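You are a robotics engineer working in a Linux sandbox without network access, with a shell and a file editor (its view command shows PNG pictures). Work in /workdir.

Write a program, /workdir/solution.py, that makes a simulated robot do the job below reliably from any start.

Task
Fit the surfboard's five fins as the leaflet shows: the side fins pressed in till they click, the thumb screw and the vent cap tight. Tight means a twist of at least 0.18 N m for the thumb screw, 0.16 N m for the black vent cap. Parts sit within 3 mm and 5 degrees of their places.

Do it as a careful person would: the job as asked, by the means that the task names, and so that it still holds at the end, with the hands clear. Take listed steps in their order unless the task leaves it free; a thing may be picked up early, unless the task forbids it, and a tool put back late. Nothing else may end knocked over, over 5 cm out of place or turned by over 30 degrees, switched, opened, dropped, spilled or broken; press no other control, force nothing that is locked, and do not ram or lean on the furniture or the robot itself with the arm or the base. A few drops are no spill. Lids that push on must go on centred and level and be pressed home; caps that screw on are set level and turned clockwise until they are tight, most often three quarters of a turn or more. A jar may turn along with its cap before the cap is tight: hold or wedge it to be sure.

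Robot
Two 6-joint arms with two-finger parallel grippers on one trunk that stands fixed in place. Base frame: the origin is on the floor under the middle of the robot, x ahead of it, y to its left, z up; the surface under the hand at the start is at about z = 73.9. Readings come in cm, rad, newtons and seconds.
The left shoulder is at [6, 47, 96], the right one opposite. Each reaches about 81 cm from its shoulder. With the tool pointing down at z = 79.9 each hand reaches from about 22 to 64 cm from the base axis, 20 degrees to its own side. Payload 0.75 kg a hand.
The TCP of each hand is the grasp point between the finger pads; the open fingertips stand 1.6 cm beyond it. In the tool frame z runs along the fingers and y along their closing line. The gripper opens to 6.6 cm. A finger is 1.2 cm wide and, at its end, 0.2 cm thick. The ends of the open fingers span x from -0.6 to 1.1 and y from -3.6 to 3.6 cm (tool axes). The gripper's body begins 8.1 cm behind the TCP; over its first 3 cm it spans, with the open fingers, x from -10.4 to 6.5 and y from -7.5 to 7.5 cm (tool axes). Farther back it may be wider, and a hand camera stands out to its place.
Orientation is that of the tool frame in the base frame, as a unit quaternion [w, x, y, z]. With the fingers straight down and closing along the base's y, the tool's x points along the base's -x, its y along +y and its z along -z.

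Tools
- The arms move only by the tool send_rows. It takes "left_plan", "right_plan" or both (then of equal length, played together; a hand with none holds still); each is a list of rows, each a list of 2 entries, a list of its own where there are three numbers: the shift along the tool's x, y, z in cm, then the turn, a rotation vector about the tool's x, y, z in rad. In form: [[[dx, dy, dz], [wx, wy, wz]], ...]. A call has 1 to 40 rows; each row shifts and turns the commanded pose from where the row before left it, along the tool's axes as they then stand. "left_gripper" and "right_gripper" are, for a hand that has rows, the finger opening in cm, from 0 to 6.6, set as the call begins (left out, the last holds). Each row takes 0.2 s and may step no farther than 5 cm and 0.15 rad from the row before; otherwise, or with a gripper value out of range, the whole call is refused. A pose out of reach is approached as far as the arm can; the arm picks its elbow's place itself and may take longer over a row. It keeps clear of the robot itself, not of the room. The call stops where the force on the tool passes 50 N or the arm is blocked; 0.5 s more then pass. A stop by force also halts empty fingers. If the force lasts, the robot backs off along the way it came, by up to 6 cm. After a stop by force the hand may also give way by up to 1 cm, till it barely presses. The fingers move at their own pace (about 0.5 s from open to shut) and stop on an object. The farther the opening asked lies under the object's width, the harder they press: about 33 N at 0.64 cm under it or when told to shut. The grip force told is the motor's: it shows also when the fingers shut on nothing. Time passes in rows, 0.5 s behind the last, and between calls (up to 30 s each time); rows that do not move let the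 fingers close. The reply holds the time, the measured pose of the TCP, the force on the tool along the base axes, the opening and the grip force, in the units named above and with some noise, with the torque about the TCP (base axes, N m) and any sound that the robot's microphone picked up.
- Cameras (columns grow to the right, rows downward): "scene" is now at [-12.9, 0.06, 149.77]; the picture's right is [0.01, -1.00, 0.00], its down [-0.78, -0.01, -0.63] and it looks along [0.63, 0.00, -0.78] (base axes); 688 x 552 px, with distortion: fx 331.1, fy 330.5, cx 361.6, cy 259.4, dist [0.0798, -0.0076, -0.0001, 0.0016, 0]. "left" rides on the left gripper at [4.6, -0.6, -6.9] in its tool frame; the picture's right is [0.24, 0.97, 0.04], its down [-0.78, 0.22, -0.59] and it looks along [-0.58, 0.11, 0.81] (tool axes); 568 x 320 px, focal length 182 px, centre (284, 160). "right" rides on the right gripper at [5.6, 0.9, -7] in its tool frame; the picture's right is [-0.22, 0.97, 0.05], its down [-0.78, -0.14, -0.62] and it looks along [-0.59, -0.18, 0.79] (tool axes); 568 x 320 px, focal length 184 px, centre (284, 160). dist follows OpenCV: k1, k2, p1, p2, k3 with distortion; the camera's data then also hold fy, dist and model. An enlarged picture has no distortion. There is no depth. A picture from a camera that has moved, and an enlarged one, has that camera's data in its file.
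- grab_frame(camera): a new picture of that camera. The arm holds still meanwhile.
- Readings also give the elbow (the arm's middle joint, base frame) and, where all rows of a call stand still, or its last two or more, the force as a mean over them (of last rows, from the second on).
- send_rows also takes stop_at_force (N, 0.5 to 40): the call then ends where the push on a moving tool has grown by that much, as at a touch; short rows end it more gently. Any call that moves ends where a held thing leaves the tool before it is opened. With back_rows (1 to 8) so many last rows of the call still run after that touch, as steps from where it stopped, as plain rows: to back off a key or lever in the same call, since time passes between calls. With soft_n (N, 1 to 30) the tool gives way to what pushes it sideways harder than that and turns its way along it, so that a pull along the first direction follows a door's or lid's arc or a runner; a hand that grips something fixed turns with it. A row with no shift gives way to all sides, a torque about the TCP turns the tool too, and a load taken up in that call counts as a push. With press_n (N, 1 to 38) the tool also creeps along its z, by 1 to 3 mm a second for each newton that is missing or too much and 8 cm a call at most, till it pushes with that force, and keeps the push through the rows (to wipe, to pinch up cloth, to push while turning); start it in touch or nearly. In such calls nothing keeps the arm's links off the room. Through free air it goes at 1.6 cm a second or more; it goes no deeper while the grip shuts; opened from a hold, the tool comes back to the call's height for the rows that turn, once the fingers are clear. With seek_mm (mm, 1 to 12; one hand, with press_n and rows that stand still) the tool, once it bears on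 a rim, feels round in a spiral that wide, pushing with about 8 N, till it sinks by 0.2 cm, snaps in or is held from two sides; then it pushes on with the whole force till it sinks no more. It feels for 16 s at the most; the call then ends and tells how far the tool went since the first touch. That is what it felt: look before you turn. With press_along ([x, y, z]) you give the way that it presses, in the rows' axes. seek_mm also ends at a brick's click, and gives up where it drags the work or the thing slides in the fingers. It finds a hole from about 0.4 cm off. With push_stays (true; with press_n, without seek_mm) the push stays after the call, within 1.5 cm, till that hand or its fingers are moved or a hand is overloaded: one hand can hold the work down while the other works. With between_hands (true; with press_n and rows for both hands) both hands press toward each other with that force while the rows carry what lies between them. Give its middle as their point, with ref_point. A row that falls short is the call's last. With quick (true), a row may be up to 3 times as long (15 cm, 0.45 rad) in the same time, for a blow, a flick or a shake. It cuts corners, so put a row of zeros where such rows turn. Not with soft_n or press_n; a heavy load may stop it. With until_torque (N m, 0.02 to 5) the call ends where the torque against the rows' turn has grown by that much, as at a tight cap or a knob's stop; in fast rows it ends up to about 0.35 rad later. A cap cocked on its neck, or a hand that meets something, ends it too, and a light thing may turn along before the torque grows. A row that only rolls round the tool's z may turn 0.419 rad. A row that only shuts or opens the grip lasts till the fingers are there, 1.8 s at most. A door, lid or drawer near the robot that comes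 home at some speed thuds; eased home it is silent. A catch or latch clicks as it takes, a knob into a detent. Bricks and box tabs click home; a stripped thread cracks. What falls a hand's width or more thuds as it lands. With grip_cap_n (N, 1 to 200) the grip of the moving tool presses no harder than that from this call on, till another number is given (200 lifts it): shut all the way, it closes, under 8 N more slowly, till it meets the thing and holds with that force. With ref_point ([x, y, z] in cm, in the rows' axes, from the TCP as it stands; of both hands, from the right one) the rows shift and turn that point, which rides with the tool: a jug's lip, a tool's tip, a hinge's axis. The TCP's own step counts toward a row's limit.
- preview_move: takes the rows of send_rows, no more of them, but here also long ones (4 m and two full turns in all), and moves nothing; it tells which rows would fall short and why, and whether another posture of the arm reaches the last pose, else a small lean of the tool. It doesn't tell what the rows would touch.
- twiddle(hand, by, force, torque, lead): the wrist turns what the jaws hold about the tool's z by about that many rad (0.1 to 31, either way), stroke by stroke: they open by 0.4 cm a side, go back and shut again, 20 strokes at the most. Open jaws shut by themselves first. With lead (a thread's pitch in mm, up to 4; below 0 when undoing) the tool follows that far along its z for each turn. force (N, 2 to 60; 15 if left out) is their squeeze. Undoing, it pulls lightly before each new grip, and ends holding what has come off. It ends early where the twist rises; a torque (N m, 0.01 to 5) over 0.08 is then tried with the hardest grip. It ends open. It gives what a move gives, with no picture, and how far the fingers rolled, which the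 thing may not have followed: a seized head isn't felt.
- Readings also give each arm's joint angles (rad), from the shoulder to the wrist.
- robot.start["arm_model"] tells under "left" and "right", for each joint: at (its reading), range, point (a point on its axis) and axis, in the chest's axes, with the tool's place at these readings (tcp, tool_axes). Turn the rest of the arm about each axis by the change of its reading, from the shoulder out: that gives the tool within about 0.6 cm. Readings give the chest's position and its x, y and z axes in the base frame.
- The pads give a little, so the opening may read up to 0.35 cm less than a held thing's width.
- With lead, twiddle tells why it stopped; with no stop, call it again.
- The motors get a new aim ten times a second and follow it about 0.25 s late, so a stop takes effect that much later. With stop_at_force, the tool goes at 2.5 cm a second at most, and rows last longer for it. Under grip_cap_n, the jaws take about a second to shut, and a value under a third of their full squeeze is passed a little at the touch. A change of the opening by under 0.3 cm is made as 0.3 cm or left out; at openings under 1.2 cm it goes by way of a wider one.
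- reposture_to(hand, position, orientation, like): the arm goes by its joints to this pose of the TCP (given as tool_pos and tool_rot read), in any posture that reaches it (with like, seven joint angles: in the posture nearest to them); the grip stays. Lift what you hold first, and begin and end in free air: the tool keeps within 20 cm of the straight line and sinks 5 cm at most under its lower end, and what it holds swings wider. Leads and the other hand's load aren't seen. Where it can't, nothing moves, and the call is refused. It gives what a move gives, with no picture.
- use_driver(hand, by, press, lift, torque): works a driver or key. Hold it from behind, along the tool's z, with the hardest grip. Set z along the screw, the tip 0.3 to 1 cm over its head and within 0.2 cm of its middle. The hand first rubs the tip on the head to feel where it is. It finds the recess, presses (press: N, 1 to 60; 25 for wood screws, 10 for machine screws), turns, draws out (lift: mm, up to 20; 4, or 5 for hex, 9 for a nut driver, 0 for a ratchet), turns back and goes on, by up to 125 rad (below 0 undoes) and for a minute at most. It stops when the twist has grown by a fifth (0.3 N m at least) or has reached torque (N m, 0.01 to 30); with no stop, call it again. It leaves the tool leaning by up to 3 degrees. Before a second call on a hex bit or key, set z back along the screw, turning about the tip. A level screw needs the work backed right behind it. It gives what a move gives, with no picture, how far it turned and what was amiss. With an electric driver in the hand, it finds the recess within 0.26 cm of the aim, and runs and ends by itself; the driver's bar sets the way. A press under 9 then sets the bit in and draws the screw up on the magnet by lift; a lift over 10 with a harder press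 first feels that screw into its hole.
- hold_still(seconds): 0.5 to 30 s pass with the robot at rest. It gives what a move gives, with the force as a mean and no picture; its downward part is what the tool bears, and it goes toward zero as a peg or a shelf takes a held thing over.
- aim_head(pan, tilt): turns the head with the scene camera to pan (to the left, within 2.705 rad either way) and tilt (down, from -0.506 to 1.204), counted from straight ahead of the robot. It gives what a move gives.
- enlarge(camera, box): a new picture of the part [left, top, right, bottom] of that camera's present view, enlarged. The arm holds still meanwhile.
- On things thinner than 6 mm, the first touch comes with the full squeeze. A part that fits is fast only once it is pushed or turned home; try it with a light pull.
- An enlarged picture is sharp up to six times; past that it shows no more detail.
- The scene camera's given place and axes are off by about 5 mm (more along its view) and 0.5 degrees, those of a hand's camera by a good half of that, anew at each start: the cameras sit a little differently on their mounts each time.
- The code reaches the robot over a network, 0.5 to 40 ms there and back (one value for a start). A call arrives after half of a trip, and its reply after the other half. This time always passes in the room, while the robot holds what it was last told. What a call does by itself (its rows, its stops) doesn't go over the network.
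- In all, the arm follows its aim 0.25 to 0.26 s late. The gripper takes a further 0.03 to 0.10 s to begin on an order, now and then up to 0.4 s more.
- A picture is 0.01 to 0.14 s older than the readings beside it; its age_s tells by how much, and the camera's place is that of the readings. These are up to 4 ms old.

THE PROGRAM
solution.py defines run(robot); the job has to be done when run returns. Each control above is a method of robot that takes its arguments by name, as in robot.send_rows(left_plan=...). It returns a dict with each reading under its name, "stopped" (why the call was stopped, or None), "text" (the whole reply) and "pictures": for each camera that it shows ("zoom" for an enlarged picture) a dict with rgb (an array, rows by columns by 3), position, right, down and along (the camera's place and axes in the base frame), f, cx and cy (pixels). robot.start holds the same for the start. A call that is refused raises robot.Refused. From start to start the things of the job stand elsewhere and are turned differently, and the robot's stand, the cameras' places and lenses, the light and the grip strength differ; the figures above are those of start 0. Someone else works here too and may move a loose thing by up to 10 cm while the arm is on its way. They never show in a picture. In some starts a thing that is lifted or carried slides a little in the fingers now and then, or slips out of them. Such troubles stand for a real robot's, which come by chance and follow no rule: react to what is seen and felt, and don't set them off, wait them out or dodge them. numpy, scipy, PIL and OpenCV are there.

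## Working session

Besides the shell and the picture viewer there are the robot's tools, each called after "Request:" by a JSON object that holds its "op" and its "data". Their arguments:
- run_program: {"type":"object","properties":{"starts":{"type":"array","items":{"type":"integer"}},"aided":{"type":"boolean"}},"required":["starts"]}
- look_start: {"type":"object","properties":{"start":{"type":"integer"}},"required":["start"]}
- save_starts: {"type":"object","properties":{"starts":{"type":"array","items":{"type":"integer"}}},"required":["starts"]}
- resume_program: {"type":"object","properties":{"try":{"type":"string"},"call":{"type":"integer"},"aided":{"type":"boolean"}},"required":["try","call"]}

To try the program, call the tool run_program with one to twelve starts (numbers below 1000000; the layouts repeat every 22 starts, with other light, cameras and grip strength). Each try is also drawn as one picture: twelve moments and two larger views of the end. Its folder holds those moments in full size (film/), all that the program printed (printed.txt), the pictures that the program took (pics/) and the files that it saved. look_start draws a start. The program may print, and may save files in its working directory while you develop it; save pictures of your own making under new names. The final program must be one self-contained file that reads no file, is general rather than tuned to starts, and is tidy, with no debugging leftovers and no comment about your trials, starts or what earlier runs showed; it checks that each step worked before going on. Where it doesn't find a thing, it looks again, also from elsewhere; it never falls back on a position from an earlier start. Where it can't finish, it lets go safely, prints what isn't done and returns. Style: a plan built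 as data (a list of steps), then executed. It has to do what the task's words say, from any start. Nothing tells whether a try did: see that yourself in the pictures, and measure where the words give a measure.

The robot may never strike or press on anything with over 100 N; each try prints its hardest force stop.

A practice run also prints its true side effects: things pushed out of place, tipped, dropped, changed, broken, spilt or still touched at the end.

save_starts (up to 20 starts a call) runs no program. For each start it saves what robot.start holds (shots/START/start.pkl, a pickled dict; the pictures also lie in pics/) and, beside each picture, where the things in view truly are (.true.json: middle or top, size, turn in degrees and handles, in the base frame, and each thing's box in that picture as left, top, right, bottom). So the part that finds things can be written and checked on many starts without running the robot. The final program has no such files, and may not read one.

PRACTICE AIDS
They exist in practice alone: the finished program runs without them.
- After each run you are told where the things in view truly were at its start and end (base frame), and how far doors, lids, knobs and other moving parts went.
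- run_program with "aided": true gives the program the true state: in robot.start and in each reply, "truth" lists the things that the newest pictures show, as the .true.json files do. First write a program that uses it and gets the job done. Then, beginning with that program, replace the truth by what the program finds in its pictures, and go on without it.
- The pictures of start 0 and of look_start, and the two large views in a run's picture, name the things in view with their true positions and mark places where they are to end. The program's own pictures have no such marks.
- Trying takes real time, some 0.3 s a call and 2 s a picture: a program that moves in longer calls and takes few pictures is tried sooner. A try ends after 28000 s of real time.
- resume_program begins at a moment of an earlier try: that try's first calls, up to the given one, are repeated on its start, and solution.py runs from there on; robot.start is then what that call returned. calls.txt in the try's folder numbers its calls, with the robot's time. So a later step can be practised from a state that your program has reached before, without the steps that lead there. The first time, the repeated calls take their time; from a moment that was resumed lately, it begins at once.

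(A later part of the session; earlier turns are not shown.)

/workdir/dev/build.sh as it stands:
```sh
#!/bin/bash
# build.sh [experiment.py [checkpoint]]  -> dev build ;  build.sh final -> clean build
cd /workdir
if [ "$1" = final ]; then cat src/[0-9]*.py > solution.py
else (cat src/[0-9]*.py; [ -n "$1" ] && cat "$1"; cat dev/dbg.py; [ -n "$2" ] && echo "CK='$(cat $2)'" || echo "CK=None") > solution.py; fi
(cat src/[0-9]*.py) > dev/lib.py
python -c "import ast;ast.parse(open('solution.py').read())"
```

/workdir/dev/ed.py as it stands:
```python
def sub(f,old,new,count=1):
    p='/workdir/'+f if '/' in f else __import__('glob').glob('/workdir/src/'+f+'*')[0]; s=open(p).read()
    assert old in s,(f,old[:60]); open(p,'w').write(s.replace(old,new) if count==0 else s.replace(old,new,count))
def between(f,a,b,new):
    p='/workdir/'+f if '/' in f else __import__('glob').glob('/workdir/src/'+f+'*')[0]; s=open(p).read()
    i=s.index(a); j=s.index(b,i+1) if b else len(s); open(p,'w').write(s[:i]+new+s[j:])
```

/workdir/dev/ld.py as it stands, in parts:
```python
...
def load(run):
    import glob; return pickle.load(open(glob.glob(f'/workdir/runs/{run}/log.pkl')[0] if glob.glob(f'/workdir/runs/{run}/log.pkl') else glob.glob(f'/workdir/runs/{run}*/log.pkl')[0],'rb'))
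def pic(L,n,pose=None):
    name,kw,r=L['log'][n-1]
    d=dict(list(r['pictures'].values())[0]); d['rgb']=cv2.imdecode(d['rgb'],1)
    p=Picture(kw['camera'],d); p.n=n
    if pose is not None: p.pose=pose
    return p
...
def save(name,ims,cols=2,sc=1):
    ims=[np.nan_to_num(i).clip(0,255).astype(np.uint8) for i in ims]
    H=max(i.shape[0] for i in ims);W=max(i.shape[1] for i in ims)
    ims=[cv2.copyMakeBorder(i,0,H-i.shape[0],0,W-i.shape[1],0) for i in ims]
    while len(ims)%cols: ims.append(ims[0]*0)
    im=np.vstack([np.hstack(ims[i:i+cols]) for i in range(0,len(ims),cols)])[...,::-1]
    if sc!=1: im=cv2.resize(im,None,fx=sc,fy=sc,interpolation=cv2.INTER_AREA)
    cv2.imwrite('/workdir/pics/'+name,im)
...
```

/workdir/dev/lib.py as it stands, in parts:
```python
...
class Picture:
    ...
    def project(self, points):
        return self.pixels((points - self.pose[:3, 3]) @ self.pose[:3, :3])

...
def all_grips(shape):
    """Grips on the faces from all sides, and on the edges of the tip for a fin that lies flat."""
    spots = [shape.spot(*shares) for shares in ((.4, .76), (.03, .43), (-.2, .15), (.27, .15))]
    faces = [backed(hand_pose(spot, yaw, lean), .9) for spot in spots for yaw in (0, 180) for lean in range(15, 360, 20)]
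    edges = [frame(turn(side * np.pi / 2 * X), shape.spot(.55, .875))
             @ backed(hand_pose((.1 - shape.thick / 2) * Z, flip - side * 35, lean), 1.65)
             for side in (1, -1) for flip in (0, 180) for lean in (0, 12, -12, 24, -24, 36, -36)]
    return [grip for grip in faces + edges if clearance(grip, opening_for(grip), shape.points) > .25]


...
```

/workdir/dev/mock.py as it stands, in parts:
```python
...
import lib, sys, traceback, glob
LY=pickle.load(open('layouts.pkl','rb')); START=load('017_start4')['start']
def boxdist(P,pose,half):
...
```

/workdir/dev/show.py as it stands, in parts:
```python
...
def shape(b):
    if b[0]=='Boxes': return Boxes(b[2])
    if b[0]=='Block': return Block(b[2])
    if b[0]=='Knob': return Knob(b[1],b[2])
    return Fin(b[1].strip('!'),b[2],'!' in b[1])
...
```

View /workdir/pics/a.png

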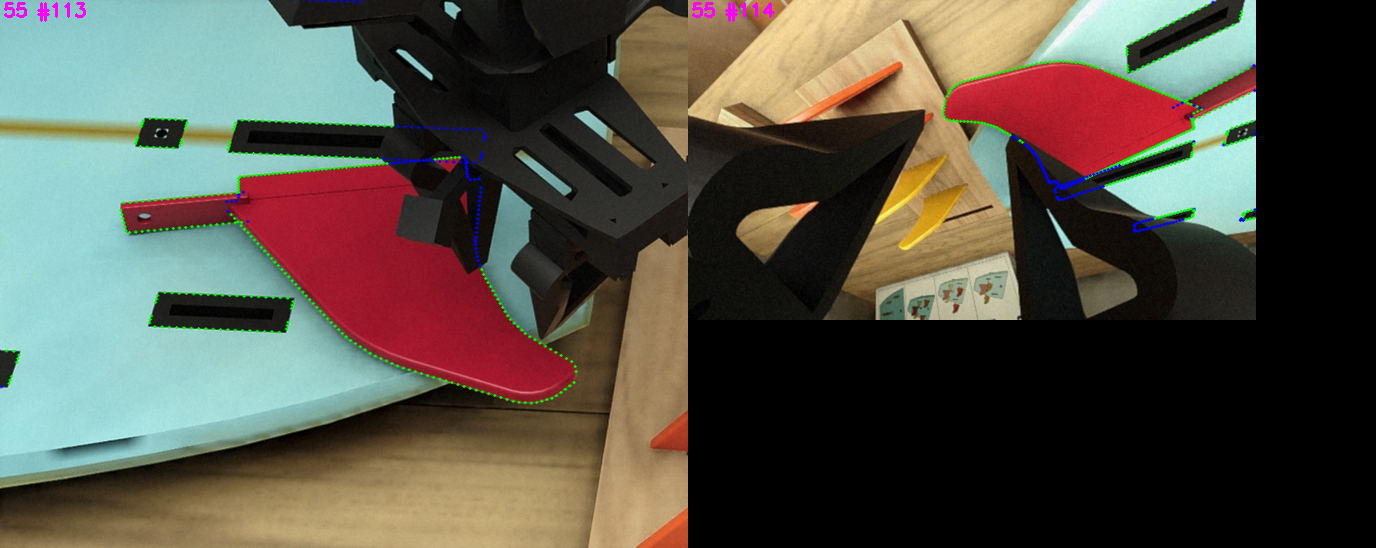

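```bash
cd /workdir/dev && python - <<'E'
from ed import *
sub('50','flip - side * 35','flip + side * 35')
E
python - <<'E'
from ld import *
for run,lo,hi in (('035_start1',483,504),('035_start8',281,296),('035_start2',300,314),('035_start7',323,340)):
    L=load(run); print(run,[(n,L['log'][n-1][1]['camera'][0]) for n in range(lo,hi) if L['log'][n-1][0] in('enlarge','grab_frame')])
E
python show.py 035_start8 285-296; python show.py 035_start2 303-314
```

```text
035_start1 [(492, 's'), (494, 's'), (495, 'l'), (496, 's'), (497, 'l'), (500, 's'), (501, 'r'), (502, 's'), (503, 'r')]
035_start8 [(290, 's'), (292, 's'), (293, 'r'), (294, 's'), (295, 'r')]
035_start2 [(308, 's'), (310, 's'), (311, 'r'), (312, 's'), (313, 'r')]
035_start7 [(332, 's'), (334, 's'), (335, 'l'), (336, 's'), (337, 'l')]
223 #290 ['s'] [('yellow!', {'s': 0.2}), ('Boxes', {'s': 0.49})]
224 #290 ['s'] [('yellow!', {'s': 0.19}), ('Boxes', {'s': 0.49})]
225 #290 ['s'] [('yellow!', {'s': 0.25}), ('Boxes', {'s': 0.49})]
226 #295 ['s', 'r'] [('yellow', {'s': 0.41, 'r': 0.78}), ('Boxes', {'s': 0.01, 'r': 0.0})]
171 #308 ['s'] [('yellow!', {'s': 0.01}), ('Boxes', {'s': 0.43})]
172 #308 ['s'] [('yellow!', {'s': 0.01}), ('Boxes', {'s': 0.43})]
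173 #308 ['s'] [('yellow!', {'s': 0.05}), ('Boxes', {'s': 0.43})]
174 #313 ['s', 'r'] [('yellow', {'s': 0.37, 'r': 0.55}), ('Boxes', {'s': 0.0, 'r': 0.16})]
175 #313 ['s', 'r'] [('yellow', {'s': 0.26, 'r': 0.26}), ('Boxes', {'s': 0.0, 'r': 0.16})]
176 #313 ['s', 'r'] [('yellow', {'s': 0.41, 'r': 0.51}), ('Boxes', {'s': 0.0, 'r': 0.16})]
177 #313 ['s', 'r'] [('yellow', {'s': 0.44, 'r': 0.36}), ('Boxes', {'s': 0.0, 'r': 0.16})]
178 #313 ['s', 'r'] [('yellow', {'s': 0.54, 'r': 0.83}), ('Boxes', {'s': 0.0, 'r': 0.16})]
```

```bash
cd /workdir/dev && python show.py 035_start8 2 .7 226 && cp ../pics/a.png ../pics/b.png && python show.py 035_start1 3 .5 '#494' '#495' '#501' && python -c "
import cv2,numpy as np
a,b=cv2.imread('../pics/a.png'),cv2.imread('../pics/b.png'); W=max(a.shape[1],b.shape[1])
cv2.imwrite('../pics/a.png',np.vstack([cv2.copyMakeBorder(i,0,0,0,W-i.shape[1],0) for i in (b,a)]))"
```

```text
(no output)
```

View /workdir/pics/a.png

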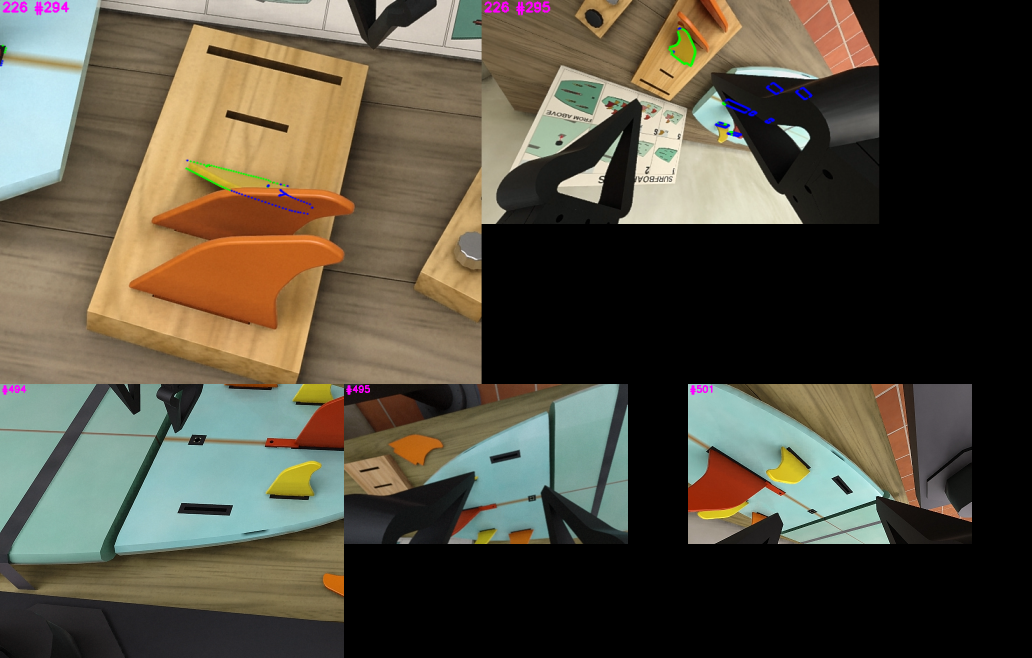

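```bash
cd /workdir/runs && for f in $(grep -l "left the tool" */out.txt); do echo -n "${f%/*}: "; awk '/^STEP/{s=$0} /left the tool/{print s, $1}' $f | cut -c1-80 | paste -sd'|'; done; ls -d 0[12][0-9]_* 03[0-5]_* | cut -c1-3 | uniq -c | paste -sd' ' | tr -s ' '; cd ..; dev/build.sh dev/e5.py
```

```text
017_start2: STEP #171 screw the thumb screw tight #261
019_start12: STEP #162 screw the thumb screw tight #322
019_start2: STEP #195 screw the thumb screw tight #224
019_start7: STEP #117 bring the screw holder within reach #136
020_start19: STEP #121 bring the screw holder within reach #177
033_start35: STEP #51 set the red centre fin in #92
033_start37: STEP #693 set the far rear fin in #736
035_start10: STEP #172 far rear insert #222
 1 010 1 011 1 012 1 013 1 014 1 015 1 016 4 017 12 018 8 019 12 020 1 021 1 022 1 023 1 024 1 025 1 026 1 027 1 028 1 029 1 030 1 031 1 032 12 033 10 034 10 035
```

Request:
{"op": "run_program", "data": {"starts": [32,35,37,38,60,61,62,63,64,65,66,67], "aided": true}}

```text
start 32: the program ran to its end; ended at 1865 s after 1260 calls; force stops 0; side effects: none; picture: runs/036_start32/film.png
truly, at the start (base frame, cm): red centre fin middle [60.9, -4.4, 82.4], turned -86.0 degrees; orange fin middle [35.7, -8.2, 81.3], turned -86.0 degrees; orange fin middle [41.9, -7.8, 81.3], turned -86.0 degrees; yellow fin middle [48.1, -7.1, 79.9], turned -86.0 degrees; yellow fin middle [54.3, -6.7, 79.9], turned -86.0 degrees; thumb screw middle [45.0, -27.1, 76.3], turned 153.0 degrees; black vent cap middle [50.5, -30.0, 76.3], turned 155.0 degrees; fin holder middle [48.0, -6.0, 75.0], turned -86.0 degrees; screw holder middle [47.8, -28.5, 74.9], turned -119.0 degrees
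truly, at the end (base frame, cm): red centre fin middle [52.4, 18.3, 89.0], turned -89.0 degrees; orange fin middle [36.6, 33.9, 88.0], turned -89.0 degrees; orange fin middle [67.7, 34.4, 88.0], turned -89.0 degrees; yellow fin middle [40.7, 20.8, 86.6], turned -89.0 degrees; yellow fin middle [64.0, 21.2, 86.6], turned -89.0 degrees; thumb screw middle [52.3, 27.7, 83.6], turned 13.0 degrees; black vent cap middle [52.1, 41.7, 83.2], turned 23.0 degrees; screw holder middle [48.0, -28.2, 74.9], turned -118.0 degrees
DONE

start 35: the program ran to its end; ended at 1561 s after 998 calls; force stops 0; side effects: none; picture: runs/036_start35/film.png
truly, at the start (base frame, cm): red centre fin middle [62.0, -7.9, 81.2], turned -90.0 degrees; orange fin middle [39.2, -10.1, 80.2], turned -90.0 degrees; orange fin middle [44.8, -10.1, 80.2], turned -90.0 degrees; yellow fin middle [50.4, -9.7, 79.0], turned -90.0 degrees; yellow fin middle [56.0, -9.7, 79.0], turned -90.0 degrees; thumb screw middle [46.3, -24.4, 75.7], turned -52.0 degrees; black vent cap middle [51.6, -22.8, 75.7], turned -126.0 degrees; screw holder middle [48.9, -23.6, 74.4], turned -73.0 degrees; fin holder middle [50.4, -8.8, 74.5], turned -90.0 degrees
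truly, at the end (base frame, cm): red centre fin middle [50.7, 14.3, 87.1], turned -85.0 degrees; orange fin middle [35.5, 27.3, 86.2], turned -85.0 degrees; orange fin middle [63.3, 29.7, 86.2], turned -85.0 degrees; yellow fin middle [40.1, 15.8, 84.9], turned -85.0 degrees; yellow fin middle [60.8, 17.6, 84.9], turned -85.0 degrees; thumb screw middle [49.9, 22.8, 82.2], turned 80.0 degrees; black vent cap middle [48.8, 35.3, 81.9], turned 93.0 degrees; screw holder middle [49.1, -23.6, 74.4], turned -73.0 degrees
DONE

start 37: the program ran to its end; ended at 927 s after 563 calls; force stops 0; side effects: none; picture: runs/036_start37/film.png
truly, at the start (base frame, cm): red centre fin middle [62.3, -9.8, 82.3], turned -102.0 degrees; orange fin middle [38.6, -6.8, 81.3], turned -102.0 degrees; orange fin middle [44.3, -8.0, 81.3], turned -102.0 degrees; yellow fin middle [50.1, -9.0, 80.0], turned -102.0 degrees; yellow fin middle [55.7, -10.2, 80.0], turned -102.0 degrees; thumb screw middle [43.0, -26.0, 76.6], turned 43.0 degrees; black vent cap middle [48.3, -23.8, 76.6], turned -30.0 degrees; fin holder middle [50.3, -8.0, 75.4], turned -102.0 degrees; screw holder middle [45.7, -24.9, 75.3], turned -68.0 degrees
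truly, at the end (base frame, cm): red centre fin middle [55.0, 18.5, 88.5], turned -93.0 degrees; orange fin middle [38.6, -6.8, 81.3], turned -102.0 degrees; orange fin middle [44.3, -8.0, 81.3], turned -102.0 degrees; yellow fin middle [50.0, -9.0, 80.0], turned -102.0 degrees; yellow fin middle [55.7, -10.2, 80.0], turned -102.0 degrees; thumb screw middle [55.5, 27.4, 83.4], turned -21.0 degrees; black vent cap middle [60.6, -30.2, 75.4], turned -179.0 degrees
bring the screw holder within reach: something has slipped out of the right hand
set the vent cap in: the vent cap is not to be seen in its holder
set the vent cap in: the vent cap is not to be seen in its holder
set the vent cap in: the vent cap is not to be seen in its holder
set the vent cap in: the vent cap is not to be seen in its holder
GAVE UP set the vent cap in

start 38: the program ran to its end; ended at 1775 s after 1093 calls; force stops 0; side effects: fin screw holder tipped; picture: runs/036_start38/film.png
truly, at the start (base frame, cm): red centre fin middle [55.9, -2.7, 82.8], turned -89.0 degrees; orange fin middle [32.5, -5.3, 81.8], turned -89.0 degrees; orange fin middle [38.3, -5.1, 81.8], turned -89.0 degrees; yellow fin middle [44.0, -4.7, 80.5], turned -89.0 degrees; yellow fin middle [49.7, -4.6, 80.5], turned -89.0 degrees; thumb screw middle [32.6, -27.1, 77.2], turned -162.0 degrees; black vent cap middle [38.0, -29.2, 77.2], turned 168.0 degrees; screw holder middle [35.3, -28.1, 75.9], turned -111.0 degrees; fin holder middle [44.0, -3.7, 76.0], turned -89.0 degrees; leaflet middle [75.1, -31.0, 87.3], turned -106.0 degrees
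truly, at the end (base frame, cm): red centre fin middle [50.8, 16.2, 89.0], turned -90.0 degrees; orange fin middle [32.5, -5.3, 81.8], turned -89.0 degrees; orange fin middle [37.3, -5.3, 81.8], turned -89.0 degrees; yellow fin middle [44.0, -4.8, 80.5], turned -89.0 degrees; yellow fin middle [49.7, -4.7, 80.5], turned -90.0 degrees; thumb screw middle [50.8, 25.0, 83.9], turned -134.0 degrees; black vent cap middle [50.8, 37.9, 83.6], turned -52.0 degrees
bring the screw holder within reach: something has slipped out of the right hand
put the screw holder back: something has slipped out of the right hand
put the screw holder back: the screw holder is not to be seen
put the screw holder back: the screw holder is not to be seen
put the screw holder back: the screw holder is not to be seen
GAVE UP put the screw holder back

start 60: the program ran to its end; ended at 1517 s after 991 calls; force stops 0; side effects: none; picture: runs/036_start60/film.png
truly, at the start (base frame, cm): red centre fin middle [55.9, -2.7, 82.8], turned -89.0 degrees; orange fin middle [32.5, -5.3, 81.8], turned -89.0 degrees; orange fin middle [38.2, -5.1, 81.8], turned -89.0 degrees; yellow fin middle [44.0, -4.7, 80.5], turned -89.0 degrees; yellow fin middle [49.7, -4.6, 80.5], turned -89.0 degrees; thumb screw middle [32.6, -27.1, 77.2], turned -162.0 degrees; black vent cap middle [38.0, -29.2, 77.2], turned 168.0 degrees; screw holder middle [35.3, -28.2, 75.9], turned -111.0 degrees; fin holder middle [44.0, -3.8, 76.0], turned -89.0 degrees; leaflet middle [75.1, -31.1, 87.3], turned -106.0 degrees
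truly, at the end (base frame, cm): red centre fin middle [50.8, 16.2, 89.0], turned -90.0 degrees; orange fin middle [36.4, 30.9, 88.0], turned -90.0 degrees; orange fin middle [65.2, 30.9, 88.0], turned -90.0 degrees; yellow fin middle [40.1, 18.7, 86.7], turned -90.0 degrees; yellow fin middle [61.5, 18.7, 86.7], turned -90.0 degrees; thumb screw middle [50.8, 24.9, 83.9], turned -156.0 degrees; black vent cap middle [50.8, 37.9, 83.6], turned -104.0 degrees; screw holder middle [35.6, -27.9, 75.9], turned -111.0 degrees
put the screw holder back: something has slipped out of the right hand
DONE

start 61: the program ran to its end; ended at 1583 s after 1016 calls; force stops 0; side effects: none; picture: runs/036_start61/film.png
truly, at the start (base frame, cm): red centre fin middle [54.7, -1.8, 83.1], turned -84.0 degrees; orange fin middle [31.2, -6.4, 82.1], turned -84.0 degrees; orange fin middle [37.0, -5.8, 82.1], turned -84.0 degrees; yellow fin middle [42.8, -4.8, 80.8], turned -84.0 degrees; yellow fin middle [48.6, -4.2, 80.8], turned -84.0 degrees; thumb screw middle [45.0, -22.9, 77.4], turned -148.0 degrees; black vent cap middle [50.8, -21.8, 77.4], turned 152.0 degrees; fin holder middle [42.7, -3.9, 76.1], turned -84.0 degrees; screw holder middle [47.9, -22.3, 76.0], turned -80.0 degrees
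truly, at the end (base frame, cm): red centre fin middle [51.9, 18.6, 89.3], turned -90.0 degrees; orange fin middle [37.4, 33.7, 88.3], turned -90.0 degrees; orange fin middle [66.7, 33.5, 88.3], turned -90.0 degrees; yellow fin middle [41.0, 21.3, 87.0], turned -91.0 degrees; yellow fin middle [62.9, 21.2, 87.0], turned -90.0 degrees; thumb screw middle [52.0, 27.6, 84.2], turned -60.0 degrees; black vent cap middle [52.1, 40.7, 83.8], turned 108.0 degrees; screw holder middle [48.0, -22.2, 76.0], turned -80.0 degrees
DONE

start 62: the program ran to its end; ended at 1581 s after 1006 calls; force stops 0; side effects: none; picture: runs/036_start62/film.png
truly, at the start (base frame, cm): red centre fin middle [57.8, 0.1, 82.5], turned -83.0 degrees; orange fin middle [32.1, -5.1, 81.4], turned -83.0 degrees; orange fin middle [38.4, -4.4, 81.4], turned -83.0 degrees; yellow fin middle [44.8, -3.3, 80.0], turned -83.0 degrees; yellow fin middle [51.1, -2.6, 80.0], turned -83.0 degrees; thumb screw middle [34.8, -21.0, 76.3], turned 161.0 degrees; black vent cap middle [40.3, -17.7, 76.3], turned 62.0 degrees; screw holder middle [37.6, -19.3, 74.8], turned -59.0 degrees; fin holder middle [44.6, -2.3, 74.9], turned -83.0 degrees
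truly, at the end (base frame, cm): red centre fin middle [48.6, 22.5, 89.3], turned -83.0 degrees; orange fin middle [30.7, 36.8, 88.3], turned -83.0 degrees; orange fin middle [62.5, 40.6, 88.3], turned -83.0 degrees; yellow fin middle [36.4, 23.9, 86.8], turned -83.0 degrees; yellow fin middle [60.0, 26.7, 86.8], turned -84.0 degrees; thumb screw middle [47.4, 32.2, 83.7], turned -78.0 degrees; black vent cap middle [45.7, 46.4, 83.3], turned 45.0 degrees; screw holder middle [37.8, -19.2, 74.8], turned -58.0 degrees
tighten the thumb screw: the left arm has met something
DONE

start 63: the program ran to its end; ended at 1607 s after 1041 calls; force stops 1, the hardest at 50 N; side effects: none; picture: runs/036_start63/film.png
truly, at the start (base frame, cm): red centre fin middle [60.4, -6.2, 83.1], turned -90.0 degrees; orange fin middle [36.3, -8.3, 82.1], turned -90.0 degrees; orange fin middle [42.2, -8.3, 82.1], turned -90.0 degrees; yellow fin middle [48.1, -8.0, 80.8], turned -90.0 degrees; yellow fin middle [54.0, -8.0, 80.8], turned -90.0 degrees; thumb screw middle [39.7, -20.4, 77.4], turned 160.0 degrees; black vent cap middle [45.1, -22.9, 77.4], turned 56.0 degrees; screw holder middle [42.4, -21.6, 76.0], turned -115.0 degrees; fin holder middle [48.1, -7.0, 76.1], turned -90.0 degrees
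truly, at the end (base frame, cm): red centre fin middle [52.0, 21.2, 89.4], turned -88.0 degrees; orange fin middle [36.7, 35.7, 88.4], turned -87.0 degrees; orange fin middle [66.1, 36.9, 88.4], turned -88.0 degrees; yellow fin middle [41.0, 23.4, 87.1], turned -87.0 degrees; yellow fin middle [62.9, 24.3, 87.1], turned -88.0 degrees; thumb screw middle [51.7, 30.2, 84.2], turned 111.0 degrees; black vent cap middle [51.1, 43.5, 83.9], turned -105.0 degrees; screw holder middle [42.5, -24.3, 76.0], turned -100.0 degrees
bring the screw holder within reach: something has slipped out of the right hand
bring the screw holder within reach: the right arm has met something
DONE

start 64: the program ran to its end; ended at 1593 s after 1021 calls; force stops 0; side effects: none; picture: runs/036_start64/film.png
truly, at the start (base frame, cm): red centre fin middle [62.7, -15.9, 80.9], turned -122.0 degrees; orange fin middle [42.5, -5.5, 79.9], turned -122.0 degrees; orange fin middle [47.2, -8.5, 79.9], turned -122.0 degrees; yellow fin middle [52.0, -11.2, 78.7], turned -122.0 degrees; yellow fin middle [56.7, -14.1, 78.7], turned -122.0 degrees; thumb screw middle [38.4, -30.2, 75.5], turned -175.0 degrees; black vent cap middle [43.8, -29.3, 75.5], turned 166.0 degrees; screw holder middle [41.1, -29.7, 74.2], turned -81.0 degrees; fin holder middle [52.5, -10.4, 74.3], turned -122.0 degrees
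truly, at the end (base frame, cm): red centre fin middle [51.4, 14.0, 86.8], turned -94.0 degrees; orange fin middle [38.6, 29.1, 85.9], turned -94.0 degrees; orange fin middle [66.3, 27.1, 85.9], turned -94.0 degrees; yellow fin middle [41.3, 17.2, 84.7], turned -94.0 degrees; yellow fin middle [61.9, 15.7, 84.7], turned -94.0 degrees; thumb screw middle [52.1, 22.4, 82.0], turned 7.0 degrees; black vent cap middle [52.9, 34.9, 81.6], turned 3.0 degrees; screw holder middle [41.2, -29.8, 74.2], turned -81.0 degrees
DONE

start 65: the program ran to its end; ended at 1628 s after 1065 calls; force stops 0; side effects: none; picture: runs/036_start65/film.png
truly, at the start (base frame, cm): red centre fin middle [52.9, 3.7, 82.0], turned -93.0 degrees; orange fin middle [29.4, 2.7, 81.0], turned -93.0 degrees; orange fin middle [35.1, 2.4, 81.0], turned -93.0 degrees; yellow fin middle [40.8, 2.5, 79.7], turned -93.0 degrees; yellow fin middle [46.6, 2.2, 79.7], turned -93.0 degrees; thumb screw middle [49.8, -14.0, 76.4], turned -127.0 degrees; black vent cap middle [54.4, -17.5, 76.4], turned -89.0 degrees; fin holder middle [40.9, 3.4, 75.1], turned -93.0 degrees; screw holder middle [52.1, -15.8, 75.0], turned -127.0 degrees
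truly, at the end (base frame, cm): red centre fin middle [51.1, 20.7, 88.1], turned -93.0 degrees; orange fin middle [37.7, 36.3, 87.1], turned -94.0 degrees; orange fin middle [66.3, 34.5, 87.1], turned -94.0 degrees; yellow fin middle [40.5, 23.9, 85.9], turned -94.0 degrees; yellow fin middle [61.9, 22.6, 85.9], turned -94.0 degrees; thumb screw middle [51.6, 29.5, 83.1], turned -165.0 degrees; black vent cap middle [52.4, 42.4, 82.7], turned -168.0 degrees
tighten the thumb screw: the left arm has met something
DONE

start 66: the program ran to its end; ended at 1445 s after 922 calls; force stops 0; side effects: none; picture: runs/036_start66/film.png
truly, at the start (base frame, cm): red centre fin middle [54.3, 4.2, 81.8], turned -90.0 degrees; orange fin middle [31.4, 2.2, 80.9], turned -90.0 degrees; orange fin middle [37.0, 2.2, 80.9], turned -90.0 degrees; yellow fin middle [42.6, 2.5, 79.6], turned -90.0 degrees; yellow fin middle [48.2, 2.5, 79.6], turned -90.0 degrees; thumb screw middle [29.5, -14.4, 76.4], turned -139.0 degrees; black vent cap middle [34.9, -12.8, 76.4], turned 54.0 degrees; screw holder middle [32.2, -13.6, 75.0], turned -73.0 degrees; fin holder middle [42.6, 3.4, 75.1], turned -90.0 degrees
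truly, at the end (base frame, cm): red centre fin middle [48.5, 24.5, 87.8], turned -88.0 degrees; orange fin middle [33.7, 38.1, 86.9], turned -87.0 degrees; orange fin middle [61.8, 39.5, 86.9], turned -87.0 degrees; yellow fin middle [37.9, 26.4, 85.7], turned -87.0 degrees; yellow fin middle [58.8, 27.5, 85.7], turned -87.0 degrees; thumb screw middle [48.1, 33.0, 82.9], turned -164.0 degrees; black vent cap middle [47.4, 45.6, 82.6], turned -66.0 degrees; screw holder middle [32.2, -13.4, 75.0], turned -71.0 degrees
DONE

start 67: the program ran to its end; ended at 1454 s after 928 calls; force stops 0; side effects: none; picture: runs/036_start67/film.png
truly, at the start (base frame, cm): red centre fin middle [54.8, -4.8, 81.4], turned -89.0 degrees; orange fin middle [31.9, -7.3, 80.4], turned -89.0 degrees; orange fin middle [37.5, -7.2, 80.4], turned -89.0 degrees; yellow fin middle [43.1, -6.8, 79.2], turned -89.0 degrees; yellow fin middle [48.8, -6.7, 79.2], turned -89.0 degrees; thumb screw middle [48.5, -23.2, 75.9], turned -1.0 degrees; black vent cap middle [53.1, -20.0, 75.9], turned 69.0 degrees; fin holder middle [43.1, -5.9, 74.7], turned -89.0 degrees; screw holder middle [50.8, -21.6, 74.6], turned -55.0 degrees
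truly, at the end (base frame, cm): red centre fin middle [49.1, 21.1, 87.4], turned -88.0 degrees; orange fin middle [34.4, 34.9, 86.5], turned -88.0 degrees; orange fin middle [62.5, 36.1, 86.5], turned -88.0 degrees; yellow fin middle [38.4, 23.2, 85.2], turned -87.0 degrees; yellow fin middle [59.5, 24.1, 85.2], turned -88.0 degrees; thumb screw middle [48.7, 29.7, 82.5], turned -10.0 degrees; black vent cap middle [48.1, 42.4, 82.1], turned 164.0 degrees; screw holder middle [51.0, -21.5, 74.6], turned -55.0 degrees
DONE
```

```bash
cd /workdir/runs && for d in 036_start{37,38,60,63,62,65}; do echo "== $d"; grep -E -B3 '^TROUBLE' $d/out.txt | grep -v '^--' | grep -v 'not to be seen' | cut -c1-210 | head -12; done
```

```text
== 036_start37
plan 1.38 [-0.84 0. -0.08][180. 40. 180.] [ 9.16 -7.23 2.31]
take #136 screw holder right [-0.61 -0.16 0.4 ][-178.7 -40.1 179.6] 4.76
#138 send_rows ['stopped in row 8 (right hand): the held thing left the tool; the commanded pose is now the measured one']
TROUBLE #138 something has slipped out of the right hand ['fetch_holder', 'move_holder', 'travel', 'move', 'follow', 'drive']
take #502 screw left [0.23 0.02 0.79][ -40.4 -0.2 -180. ] 2.24
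stroke 0.16 [0.27 0.04 0.79] h 1.46 26 30 27 33 32 34 33 36
STEP #515 set the vent cap in
== 036_start38
plan 1.70 [-1.05 -0. -0.14][180. 48. 180.] [ 5.74 -8.14 2.3 ]
take #143 screw holder right [-0.87 -0.19 0.64][180. -48.1 179.7] 4.74
#144 send_rows ['stopped in row 7 (right hand): the held thing left the tool; the commanded pose is now the measured one']
TROUBLE #144 something has slipped out of the right hand ['fetch_holder', 'move_holder', 'move', 'follow', 'drive']
plan 1.72 [-1.05 -0. -0.14][180. 48. 180.] [ 43.53 -15.38 -6.48]
take #1018 screw holder right [-0.74 -0.16 0.58][-179.3 -48.1 179.4] 4.74
#1021 send_rows ['stopped in row 13 (right hand): the held thing left the tool; the commanded pose is now the measured one']
TROUBLE #1021 something has slipped out of the right hand ['return_holder', 'move_holder', 'travel', 'move', 'follow', 'drive']
== 036_start60
plan 1.67 [-1.05 -0. -0.14][180. 48. 180.] [ 43.6 -15.38 -6.5 ]
take #605 screw holder right [-0.81 0.01 0.58][ 179.9 -47.9 -179.7] 4.72
#607 send_rows ['stopped in row 6 (right hand): the held thing left the tool; the commanded pose is now the measured one']
TROUBLE #607 something has slipped out of the right hand ['return_holder', 'move_holder', 'travel', 'move', 'follow', 'drive']
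== 036_start63
plan 1.71 [ 0.62 0. -0.29][180. -10. 180.] [ 44.46 -11.54 -6.69]
take #141 screw holder right [ 0.74 -0.16 -0.02][179.8 9.7 179.7] 4.83
#143 send_rows ['stopped in row 8 (right hand): the held thing left the tool; the commanded pose is now the measured one']
TROUBLE #143 something has slipped out of the right hand ['fetch_holder', 'move_holder', 'travel', 'move', 'follow', 'drive']
plan -1.04 [-3.05 -0. -0.2 ][180. 48. 180.] [ 3.93 -8.84 2.36]
#163 send_rows ['stops so far: 1, the hardest at 50 N', 'stopped in row 4 (right hand): the force on the tool passed its limit at 50 N (the readings are from after the stop); the commanded pose is now the measu
TROUBLE #163 the right arm has met something ['fetch_holder', 'move_holder', 'move', 'move', 'follow', 'drive']
== 036_start62
#359 send_rows ['stopped in row 29 (left hand): the torque grew by the amount asked; the commanded pose is now the measured one']
stroke 3.74 [ 0.4 -0.02 1.13] h 1.65 7 12 14 11 7 16 14 16 13 9 14 13 14 13 20 11 19 13 22 17 21 18 21 19 24 17 21 18 23 25 18 18 29 22 29 22 26 22 30 29 24 22 33 27 30 23 33 32 29 30 28 28 34 27 33 32 29 34 31
#432 send_rows ['stops so far: 1', 'stopped in row 12 (left hand): the arm was blocked (hand on something outside); the commanded pose is now the measured one']
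TROUBLE #432 the left arm has met something ['tighten', 'move', 'move', 'follow', 'drive']
== 036_start65
#341 send_rows ['stopped in row 15 (left hand): the torque grew by the amount asked; the commanded pose is now the measured one']
stroke 5.70 [0.25 0.02 1.21] h 1.50 11 6 13 7 12 10 16 14 12 13 15 14 13 18 15 16 13 13 17 15 13 15 14 19 15 21
#380 send_rows ['stops so far: 1', 'stopped in row 13 (left hand): the arm was blocked (hand on something outside); the commanded pose is now the measured one']
TROUBLE #380 the left arm has met something ['tighten', 'move', 'move', 'follow', 'drive']
```

```bash
cd /workdir/dev && python - <<'E'
from ld import *
for run,n0,n1 in (('37',136,138),('38',143,144),('38',1018,1021),('60',605,607),('63',141,143)):
    L=load('036_start'+run); print('==',run)
    for n in range(n0,n1+2):
        nm,kw,r=L['log'][n-1]; print(n,len(kw.get('right_plan',[])),r['clock'],np.round(r['right_tool_pos'],1),r['right_width'],r['right_finger_force'])
    for n in range(n1,n1+25):
        if n<=len(L['log']):
            T=[t for t in L['log'][n-1][2].get('truth') or [] if 'screw' in t['name'] or 'vent' in t['name']]
            if any('holder' in t['name'] for t in T): print('   ',n,[(t['name'][:7],t['centre'],t['yaw'],t['tilt']) for t in T]); break
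for run,n0,n1 in (('62',427,432),('65',374,380)):
    L=load('036_start'+run); print('==',run)
    for n in range(n0,n1+1):
        nm,kw,r=L['log'][n-1]
        if nm=='send_rows': print(n,len(kw['left_plan']),np.round(r['left_tool_pos'],2),np.round(r['left_joint angles'],2),r['left_width'],r['left_contact_force'],r['left_ft_torque'])
E
```

```text
== 37
136 4 185.3 [ 43.9 -24.3  76.1] 4.76 33.0
137 8 187.4 [ 43.9 -24.4  79. ] 4.76 33.1
138 23 189.9 [ 43.9 -24.1  84.4] 0.0 25.7
139 0 191.0 [ 43.9 -24.1  84.4] 0.0 26.2
    138 [('thumb s', [43.1, -26.1, 76.6], 46.0, 0), ('black v', [60.6, -30.2, 75.4], -179.0, 180), ('screw h', [45.6, -24.9, 75.3], -67.0, 0)]
== 38
143 4 188.5 [ 34.7 -29.2  76.8] 4.74 33.3
144 7 191.1 [ 34.6 -29.2  79.9] 0.0 23.5
145 0 192.2 [ 34.6 -29.2  79.9] 0.0 23.9
    144 [('thumb s', [32.7, -26.9, 77.2], -163.0, 0), ('black v', [38.0, -29.1, 77.2], 169.0, 0), ('screw h', [35.4, -28.1, 75.9], -111.0, 0)]
== 38
1018 4 1701.1 [43.3  8.3 86. ] 4.74 33.1
1019 7 1703.0 [43.1  8.3 88.6] 4.74 33.1
1020 6 1704.8 [43.   8.1 93.7] 4.74 32.8
1021 40 1708.6 [40.8 -2.9 94. ] 0.0 24.2
1022 0 1709.7 [40.8 -2.9 94. ] 0.0 24.5
    1021 [('thumb s', [50.8, 25.0, 83.9], -134.0, 0), ('black v', [50.8, 37.9, 83.6], -52.0, 0), ('screw h', [47.3, 0.4, 79.8], 89.0, 132)]
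== 60
605 4 994.5 [43.6  8.4 85.9] 4.72 33.2
606 8 996.6 [43.5  8.2 88.2] 4.72 33.9
607 6 999.1 [43.6  8.3 94.3] 0.0 24.7
608 0 1000.2 [43.6  8.3 94.3] 0.0 24.6
    607 [('thumb s', [50.8, 24.9, 83.9], -156.0, 0), ('black v', [50.8, 37.9, 83.6], -104.0, 0), ('screw h', [42.7, 9.4, 84.5], 1.0, 0)]
== 63
141 4 189.6 [ 43.2 -21.4  77.1] 4.83 29.8
142 8 191.8 [ 43.1 -21.4  80. ] 4.83 30.2
143 12 194.2 [ 42.9 -21.3  88.7] 0.0 21.7
144 0 195.3 [ 42.9 -21.3  88.7] 0.0 21.7
    143 [('thumb s', [41.4, -20.5, 77.4], 162.0, 0), ('black v', [46.7, -23.5, 77.4], 49.0, 0), ('screw h', [44.1, -21.9, 76.0], -119.0, 0)]
== 62
427 1 [47.28 32.27 85.48] [ 0.32  0.44  0.    1.65  0.06  1.07 -1.89] 4.09 [5.2, -2.0, -1.0] [0.02, 0.07, 0.0]
428 1 [47.3  32.17 85.64] [ 0.32  0.44  0.    1.65  0.06  1.08 -1.87] 4.09 [-0.7, -0.3, -3.0] [-0.08, -0.14, 0.02]
429 1 [47.31 32.31 85.44] [ 0.32  0.45  0.    1.65  0.06  1.06 -1.88] 4.09 [-0.8, 0.2, 1.2] [0.04, -0.07, -0.01]
430 34 [44.8  28.07 85.05] [0.41 0.45 0.   1.66 0.1  1.08 2.84] 3.87 [-15.4, -8.7, 2.5] [-0.2, 0.04, -0.09]
431 19 [44.78 28.26 85.11] [0.41 0.45 0.   1.66 0.1  1.08 2.76] 3.85 [-15.3, -8.9, -2.5] [-0.29, 0.12, -0.01]
432 12 [44.65 28.32 85.17] [0.4  0.45 0.   1.67 0.11 1.09 2.76] 4.08 [-3.8, 1.1, 0.1] [-0.03, -0.02, 0.08]
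== 65
374 2 [51.55 29.25 84.65] [ 0.37  0.6   0.    1.41 -0.    1.14 -1.89] 3.81 [5.1, -1.7, -1.5] [0.03, 0.12, 0.0]
375 2 [51.63 29.27 84.84] [ 0.37  0.6   0.    1.4  -0.    1.15 -1.9 ] 3.81 [-0.3, 0.7, -1.8] [-0.07, -0.14, 0.02]
376 1 [51.53 29.41 84.82] [ 0.37  0.6   0.    1.4  -0.01  1.15 -1.9 ] 3.81 [5.2, -1.6, -0.7] [-0.04, -0.02, -0.02]
377 1 [51.33 29.38 84.39] [ 0.37  0.6   0.    1.42 -0.01  1.14 -1.9 ] 3.81 [1.9, -0.8, 1.1] [0.03, 0.14, 0.01]
378 34 [48.64 25.04 84.29] [0.47 0.6  0.   1.43 0.02 1.16 2.85] 3.53 [-17.2, -8.4, 3.2] [0.02, 0.28, -0.09]
379 22 [48.62 25.15 84.28] [0.46 0.6  0.   1.43 0.03 1.16 2.78] 3.53 [-21.0, -3.6, 1.8] [-0.19, 0.24, 0.12]
380 13 [48.46 25.14 84.3 ] [0.46 0.6  0.   1.43 0.04 1.17 2.76] 3.78 [-2.5, 1.5, 0.3] [-0.03, -0.04, 0.05]
```

```bash
cd /workdir/dev && python - <<'E'
from ld import *
for run,n0,n1 in (('62',419,430),('65',366,378)):
    L=load('036_start'+run); print('==',run)
    for n in range(n0,n1+1):
        nm,kw,r=L['log'][n-1]
        if nm=='send_rows': R=np.array(kw['left_plan']); print(n,len(R),abs(R).sum(0).ravel().round(2),np.round(r['left_tool_pos'],2),r['left_joint angles'][-1],r['left_width'],r['clock'])
E
grep -h "held.*screw holder" ../runs/03[36]*/out.txt | sed -E 's/.*slid//; s/local.*//' | paste -sd' ' | cut -c1-2200; python show.py 036_start65 366-400 | head
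```

```text
== 62
419 6 [0.   0.   0.   0.   0.   0.02] [47.49 32.01 85.94] -0.904 2.5 685.0
420 4 [0 0 0 0 0 0] [47.54 32.18 85.94] -0.932 4.09 686.7
421 7 [0.   0.   0.   0.   0.   0.96] [47.56 32.16 85.93] -1.888 4.09 688.8
424 4 [0.25 0.72 1.22 0.04 0.   0.03] [47.12 32.21 85.37] -1.854 4.09 690.2
425 3 [0.3  0.51 0.46 0.02 0.   0.02] [47.25 32.18 85.4 ] -1.861 4.09 691.3
426 2 [0.11 0.21 0.67 0.01 0.   0.01] [47.24 32.31 85.31] -1.876 4.09 692.3
427 1 [0.17 0.06 0.16 0.   0.01 0.01] [47.28 32.27 85.48] -1.89 4.09 693.0
428 1 [0.06 0.44 0.36 0.01 0.   0.01] [47.3  32.17 85.64] -1.873 4.09 693.8
429 1 [0.07 0.73 1.54 0.03 0.01 0.  ] [47.31 32.31 85.44] -1.885 4.09 694.7
430 34 [0.   0.   0.   0.   0.   4.74] [44.8  28.07 85.05] 2.838 3.87 702.0
== 65
366 6 [0.   0.   0.   0.   0.   0.01] [51.44 29.55 85.22] -2.833 2.2 586.2
367 6 [0.   0.   0.   0.   0.   0.02] [51.44 29.55 85.22] -2.847 2.2 587.9
368 4 [0 0 0 0 0 0] [51.44 29.55 85.22] -2.869 3.81 589.4
369 7 [0.   0.   0.   0.   0.   0.97] [51.47 29.56 85.2 ] -1.902 3.81 591.3
372 3 [0.35 0.27 1.3  0.02 0.01 0.01] [51.46 29.42 84.52] -1.881 3.81 592.6
373 2 [0.08 0.26 1.29 0.03 0.01 0.01] [51.44 29.31 84.31] -1.883 3.81 593.5
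374 2 [0.26 0.09 0.3  0.01 0.   0.02] [51.55 29.25 84.65] -1.888 3.81 594.4
375 2 [0.18 0.29 0.34 0.01 0.01 0.01] [51.63 29.27 84.84] -1.899 3.81 595.4
376 1 [0.41 0.34 0.4  0.01 0.   0.01] [51.53 29.41 84.82] -1.901 3.81 596.1
377 1 [0.12 0.15 1.37 0.02 0.01 0.  ] [51.33 29.38 84.39] -1.902 3.81 596.9
378 34 [0.   0.   0.   0.   0.   4.76] [48.64 25.04 84.29] 2.854 3.53 604.2
 [-0.09 -0.01 -0.01][-0. 0.5 0.2]   [-0.03 -0.02 -0.04][1. 0. 0.8]   [-0.06 0.24 -0.05][-0.1 -1. -0.5]   [-0.11 0.07 0.21][2. 3. 2.2]   [-0.02 -0.02 0.14][0.8 3.1 0.5]   [-0.06 0.15 -0. ][-0.6 0.4 0.3]   [-0.06 -0.09 0.01][0.4 0.2 0.1]   [-0.04 -0.04 -0.03][ 0.3 -0.4 0.3]   [-0.12 -0.06 0.01][-0.1 -0.1 0. ]   [ 0.03 -0.05 -0.02][-0.5 0.2 0.3]   [-0.04 -0.18 -0.02][ 0.5 -0.1 0.5]   [0.21 0.05 0.38][ 0.1 -3. -0.1]   [0.15 0.07 0.28][ 0.3 0.9 -0. ]   [0.15 0.01 0.29][ 0.2 -1.7 -0.1]   [ 0.28 -0.05 0.29][0.1 0.6 0. ]   [ 0.25 -0.07 0.28][-0.6 -2. 0.1]   [-0.17 -0.15 -0.24][ 0.1 -0.1 -0.1]   [0.3 0.09 0.31][ 0.1 -1.5 -0.2]   [ 0.42 -0.13 0.46][0.2 2.4 0.2]   [-0.06 0.16 0.08][-0.2 0.1 -0.1]   [-0.01 0.12 -0.08][ 0. -0. -0.1]   [ 0.28 -0.01 0.33][ 0.9 -1.3 0.1]   [-0.11 0.1 0.02][ 0.6 -0.2 -0.2]   [0.13 0.02 0.31][ 0.1 -1.7 -0.2]   [-0.04 -0.01 0.01][-0. -0.1 0.3]   [-0.12 0.05 0.03][ 0.1 0.1 -0.2]   [-0.05 -0.02 -0.04][ 0.2 0.3 -0.2]   [-0.06 0.12 0.03][ 0.3 -0.5 0.2]   [ 0.64 -0.06 0.58][-0.5 -4.7 0.3]   [ 0.27 -0. 0.22][-0.1 -2.5 -0.1]   [-0.04 0.09 -0.01][0.3 0.1 0.3]   [ 0.02 -0.11 -0.02][-0. 0.4 0.3]   [-0.02 0.04 -0.05][0.3 0.4 0.1]   [-0.07 0.24 0.08][ 0.5 0.2 -0.1]   [-0.1 0.13 0.01][ 0.4 -0. 0.4]   [0.01 0.29 0.05][0.5 0.3 0.8]   [-0.04 -0.14 -0.11][-0.3 0.1 0. ]   [-0.04 -0.09 0.04][-0.4 -0.1 -0.4]   [-0.04 0.23 -0.04][0.4 0.3 0.8]   [ 0.03 -0.1 0.03][0.1 0.1 0. ]   [ 0.01 0.11 -0.03][ 0.1 -0.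 -0. ]   [-0.18 0.38 0.07][ 0. -0.5 0.3]   [-0.02 -0.04 0.06][-0.4 -0.1 -0.2]   [-0.02 -0.12 0.03][-0.4 0.5 0. ]   [-0.27 -0.25 -0.22][-1.5 -0.3 -1.2] 
160 #371 ['s', 'l'] [('screw', {'s': 0.87, 'l': 0.96}), ('Boxes', {'s': 0.52, 'l': 0.25})]
161 #393 ['s', 'l'] [('screw', {'s': 0.69, 'l': 0.92}), ('Boxes', {'s': 0.59, 'l': 0.43})]
```

```bash
cd /workdir/dev && python - <<'E'
from ld import *
LY=pickle.load(open('layouts.pkl','rb'))
for i in range(22):
    B,size,bench,T=LY[i]; h=T['fin holder'][0]; b=T['screw holder'][0]
    print(i,'%.2f'%size,B[:2,3].round(0),np.round(h['centre'][:2]),h['yaw'],np.round(b['centre'][:2]),b['yaw'],end=' | ' if i%2==0 else '\n')
L=load('036_start65')
n=[k for k in range(1,30) if L['log'][k-1][0]=='grab_frame'][0]; p=pic(L,n); im=cv2.resize(p.rgb,None,fx=1.6,fy=1.6).astype(np.uint8)
for x in (15,20,25,30):
    for y in range(-40,41,10):
        u=(p.project(np.array([x,y,73.9]))*1.6).astype(int); cv2.circle(im,tuple(u),2,(255,0,255),-1)
    cv2.putText(im,str(x),tuple(u),0,.5,(255,0,255))
save('a.png',[im[150:]],1)
E
```

```text
0 0.94 [50. 23.] [43.  3.] -90.0 [ 32. -14.] -73.0 | 1 0.94 [49. 22.] [43. -6.] -89.0 [ 51. -22.] -55.0
2 0.95 [50. 19.] [49. -8.] -86.0 [ 40. -25.] -113.0 | 3 1.01 [53. 16.] [47. -8.] -94.0 [ 36. -24.] -102.0
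4 1.02 [50. 14.] [48. -6.] -70.0 [ 45. -29.] -100.0 | 5 0.96 [50. 19.] [50. -5.] -106.0 [ 39. -24.] -110.0
6 1.06 [53. 16.] [48. -7.] -88.0 [ 58. -27.] -111.0 | 7 1.00 [51. 15.] [48. -8.] -106.0 [ 50. -24.] -101.0
8 1.03 [50. 18.] [46. -8.] -103.0 [ 42. -27.] -119.0 | 9 0.99 [49. 20.] [43.  1.] -111.0 [ 54. -25.] -53.0
10 1.04 [53. 18.] [48. -6.] -86.0 [ 48. -28.] -119.0 | 11 0.97 [53. 17.] [46. -4.] -84.0 [ 53. -24.] -86.0
12 0.95 [47. 26.] [41. -3.] -85.0 [ 48. -17.] -101.0 | 13 0.93 [51. 14.] [50. -9.] -90.0 [ 49. -24.] -73.0
14 0.97 [50. 16.] [46. -4.] -74.0 [ 45. -25.] -104.0 | 15 0.97 [55. 17.] [50. -8.] -102.0 [ 46. -25.] -68.0
16 0.96 [51. 16.] [44. -4.] -89.0 [ 35. -28.] -111.0 | 17 0.98 [52. 17.] [43. -4.] -84.0 [ 48. -22.] -80.0
18 1.07 [48. 23.] [45. -2.] -84.0 [ 38. -19.] -59.0 | 19 0.98 [52. 21.] [48. -7.] -90.0 [ 42. -22.] -115.0
20 0.92 [52. 14.] [ 52. -10.] -122.0 [ 41. -30.] -81.0 | 21 0.96 [52. 20.] [41.  3.] -93.0 [ 52. -16.] -127.0
```

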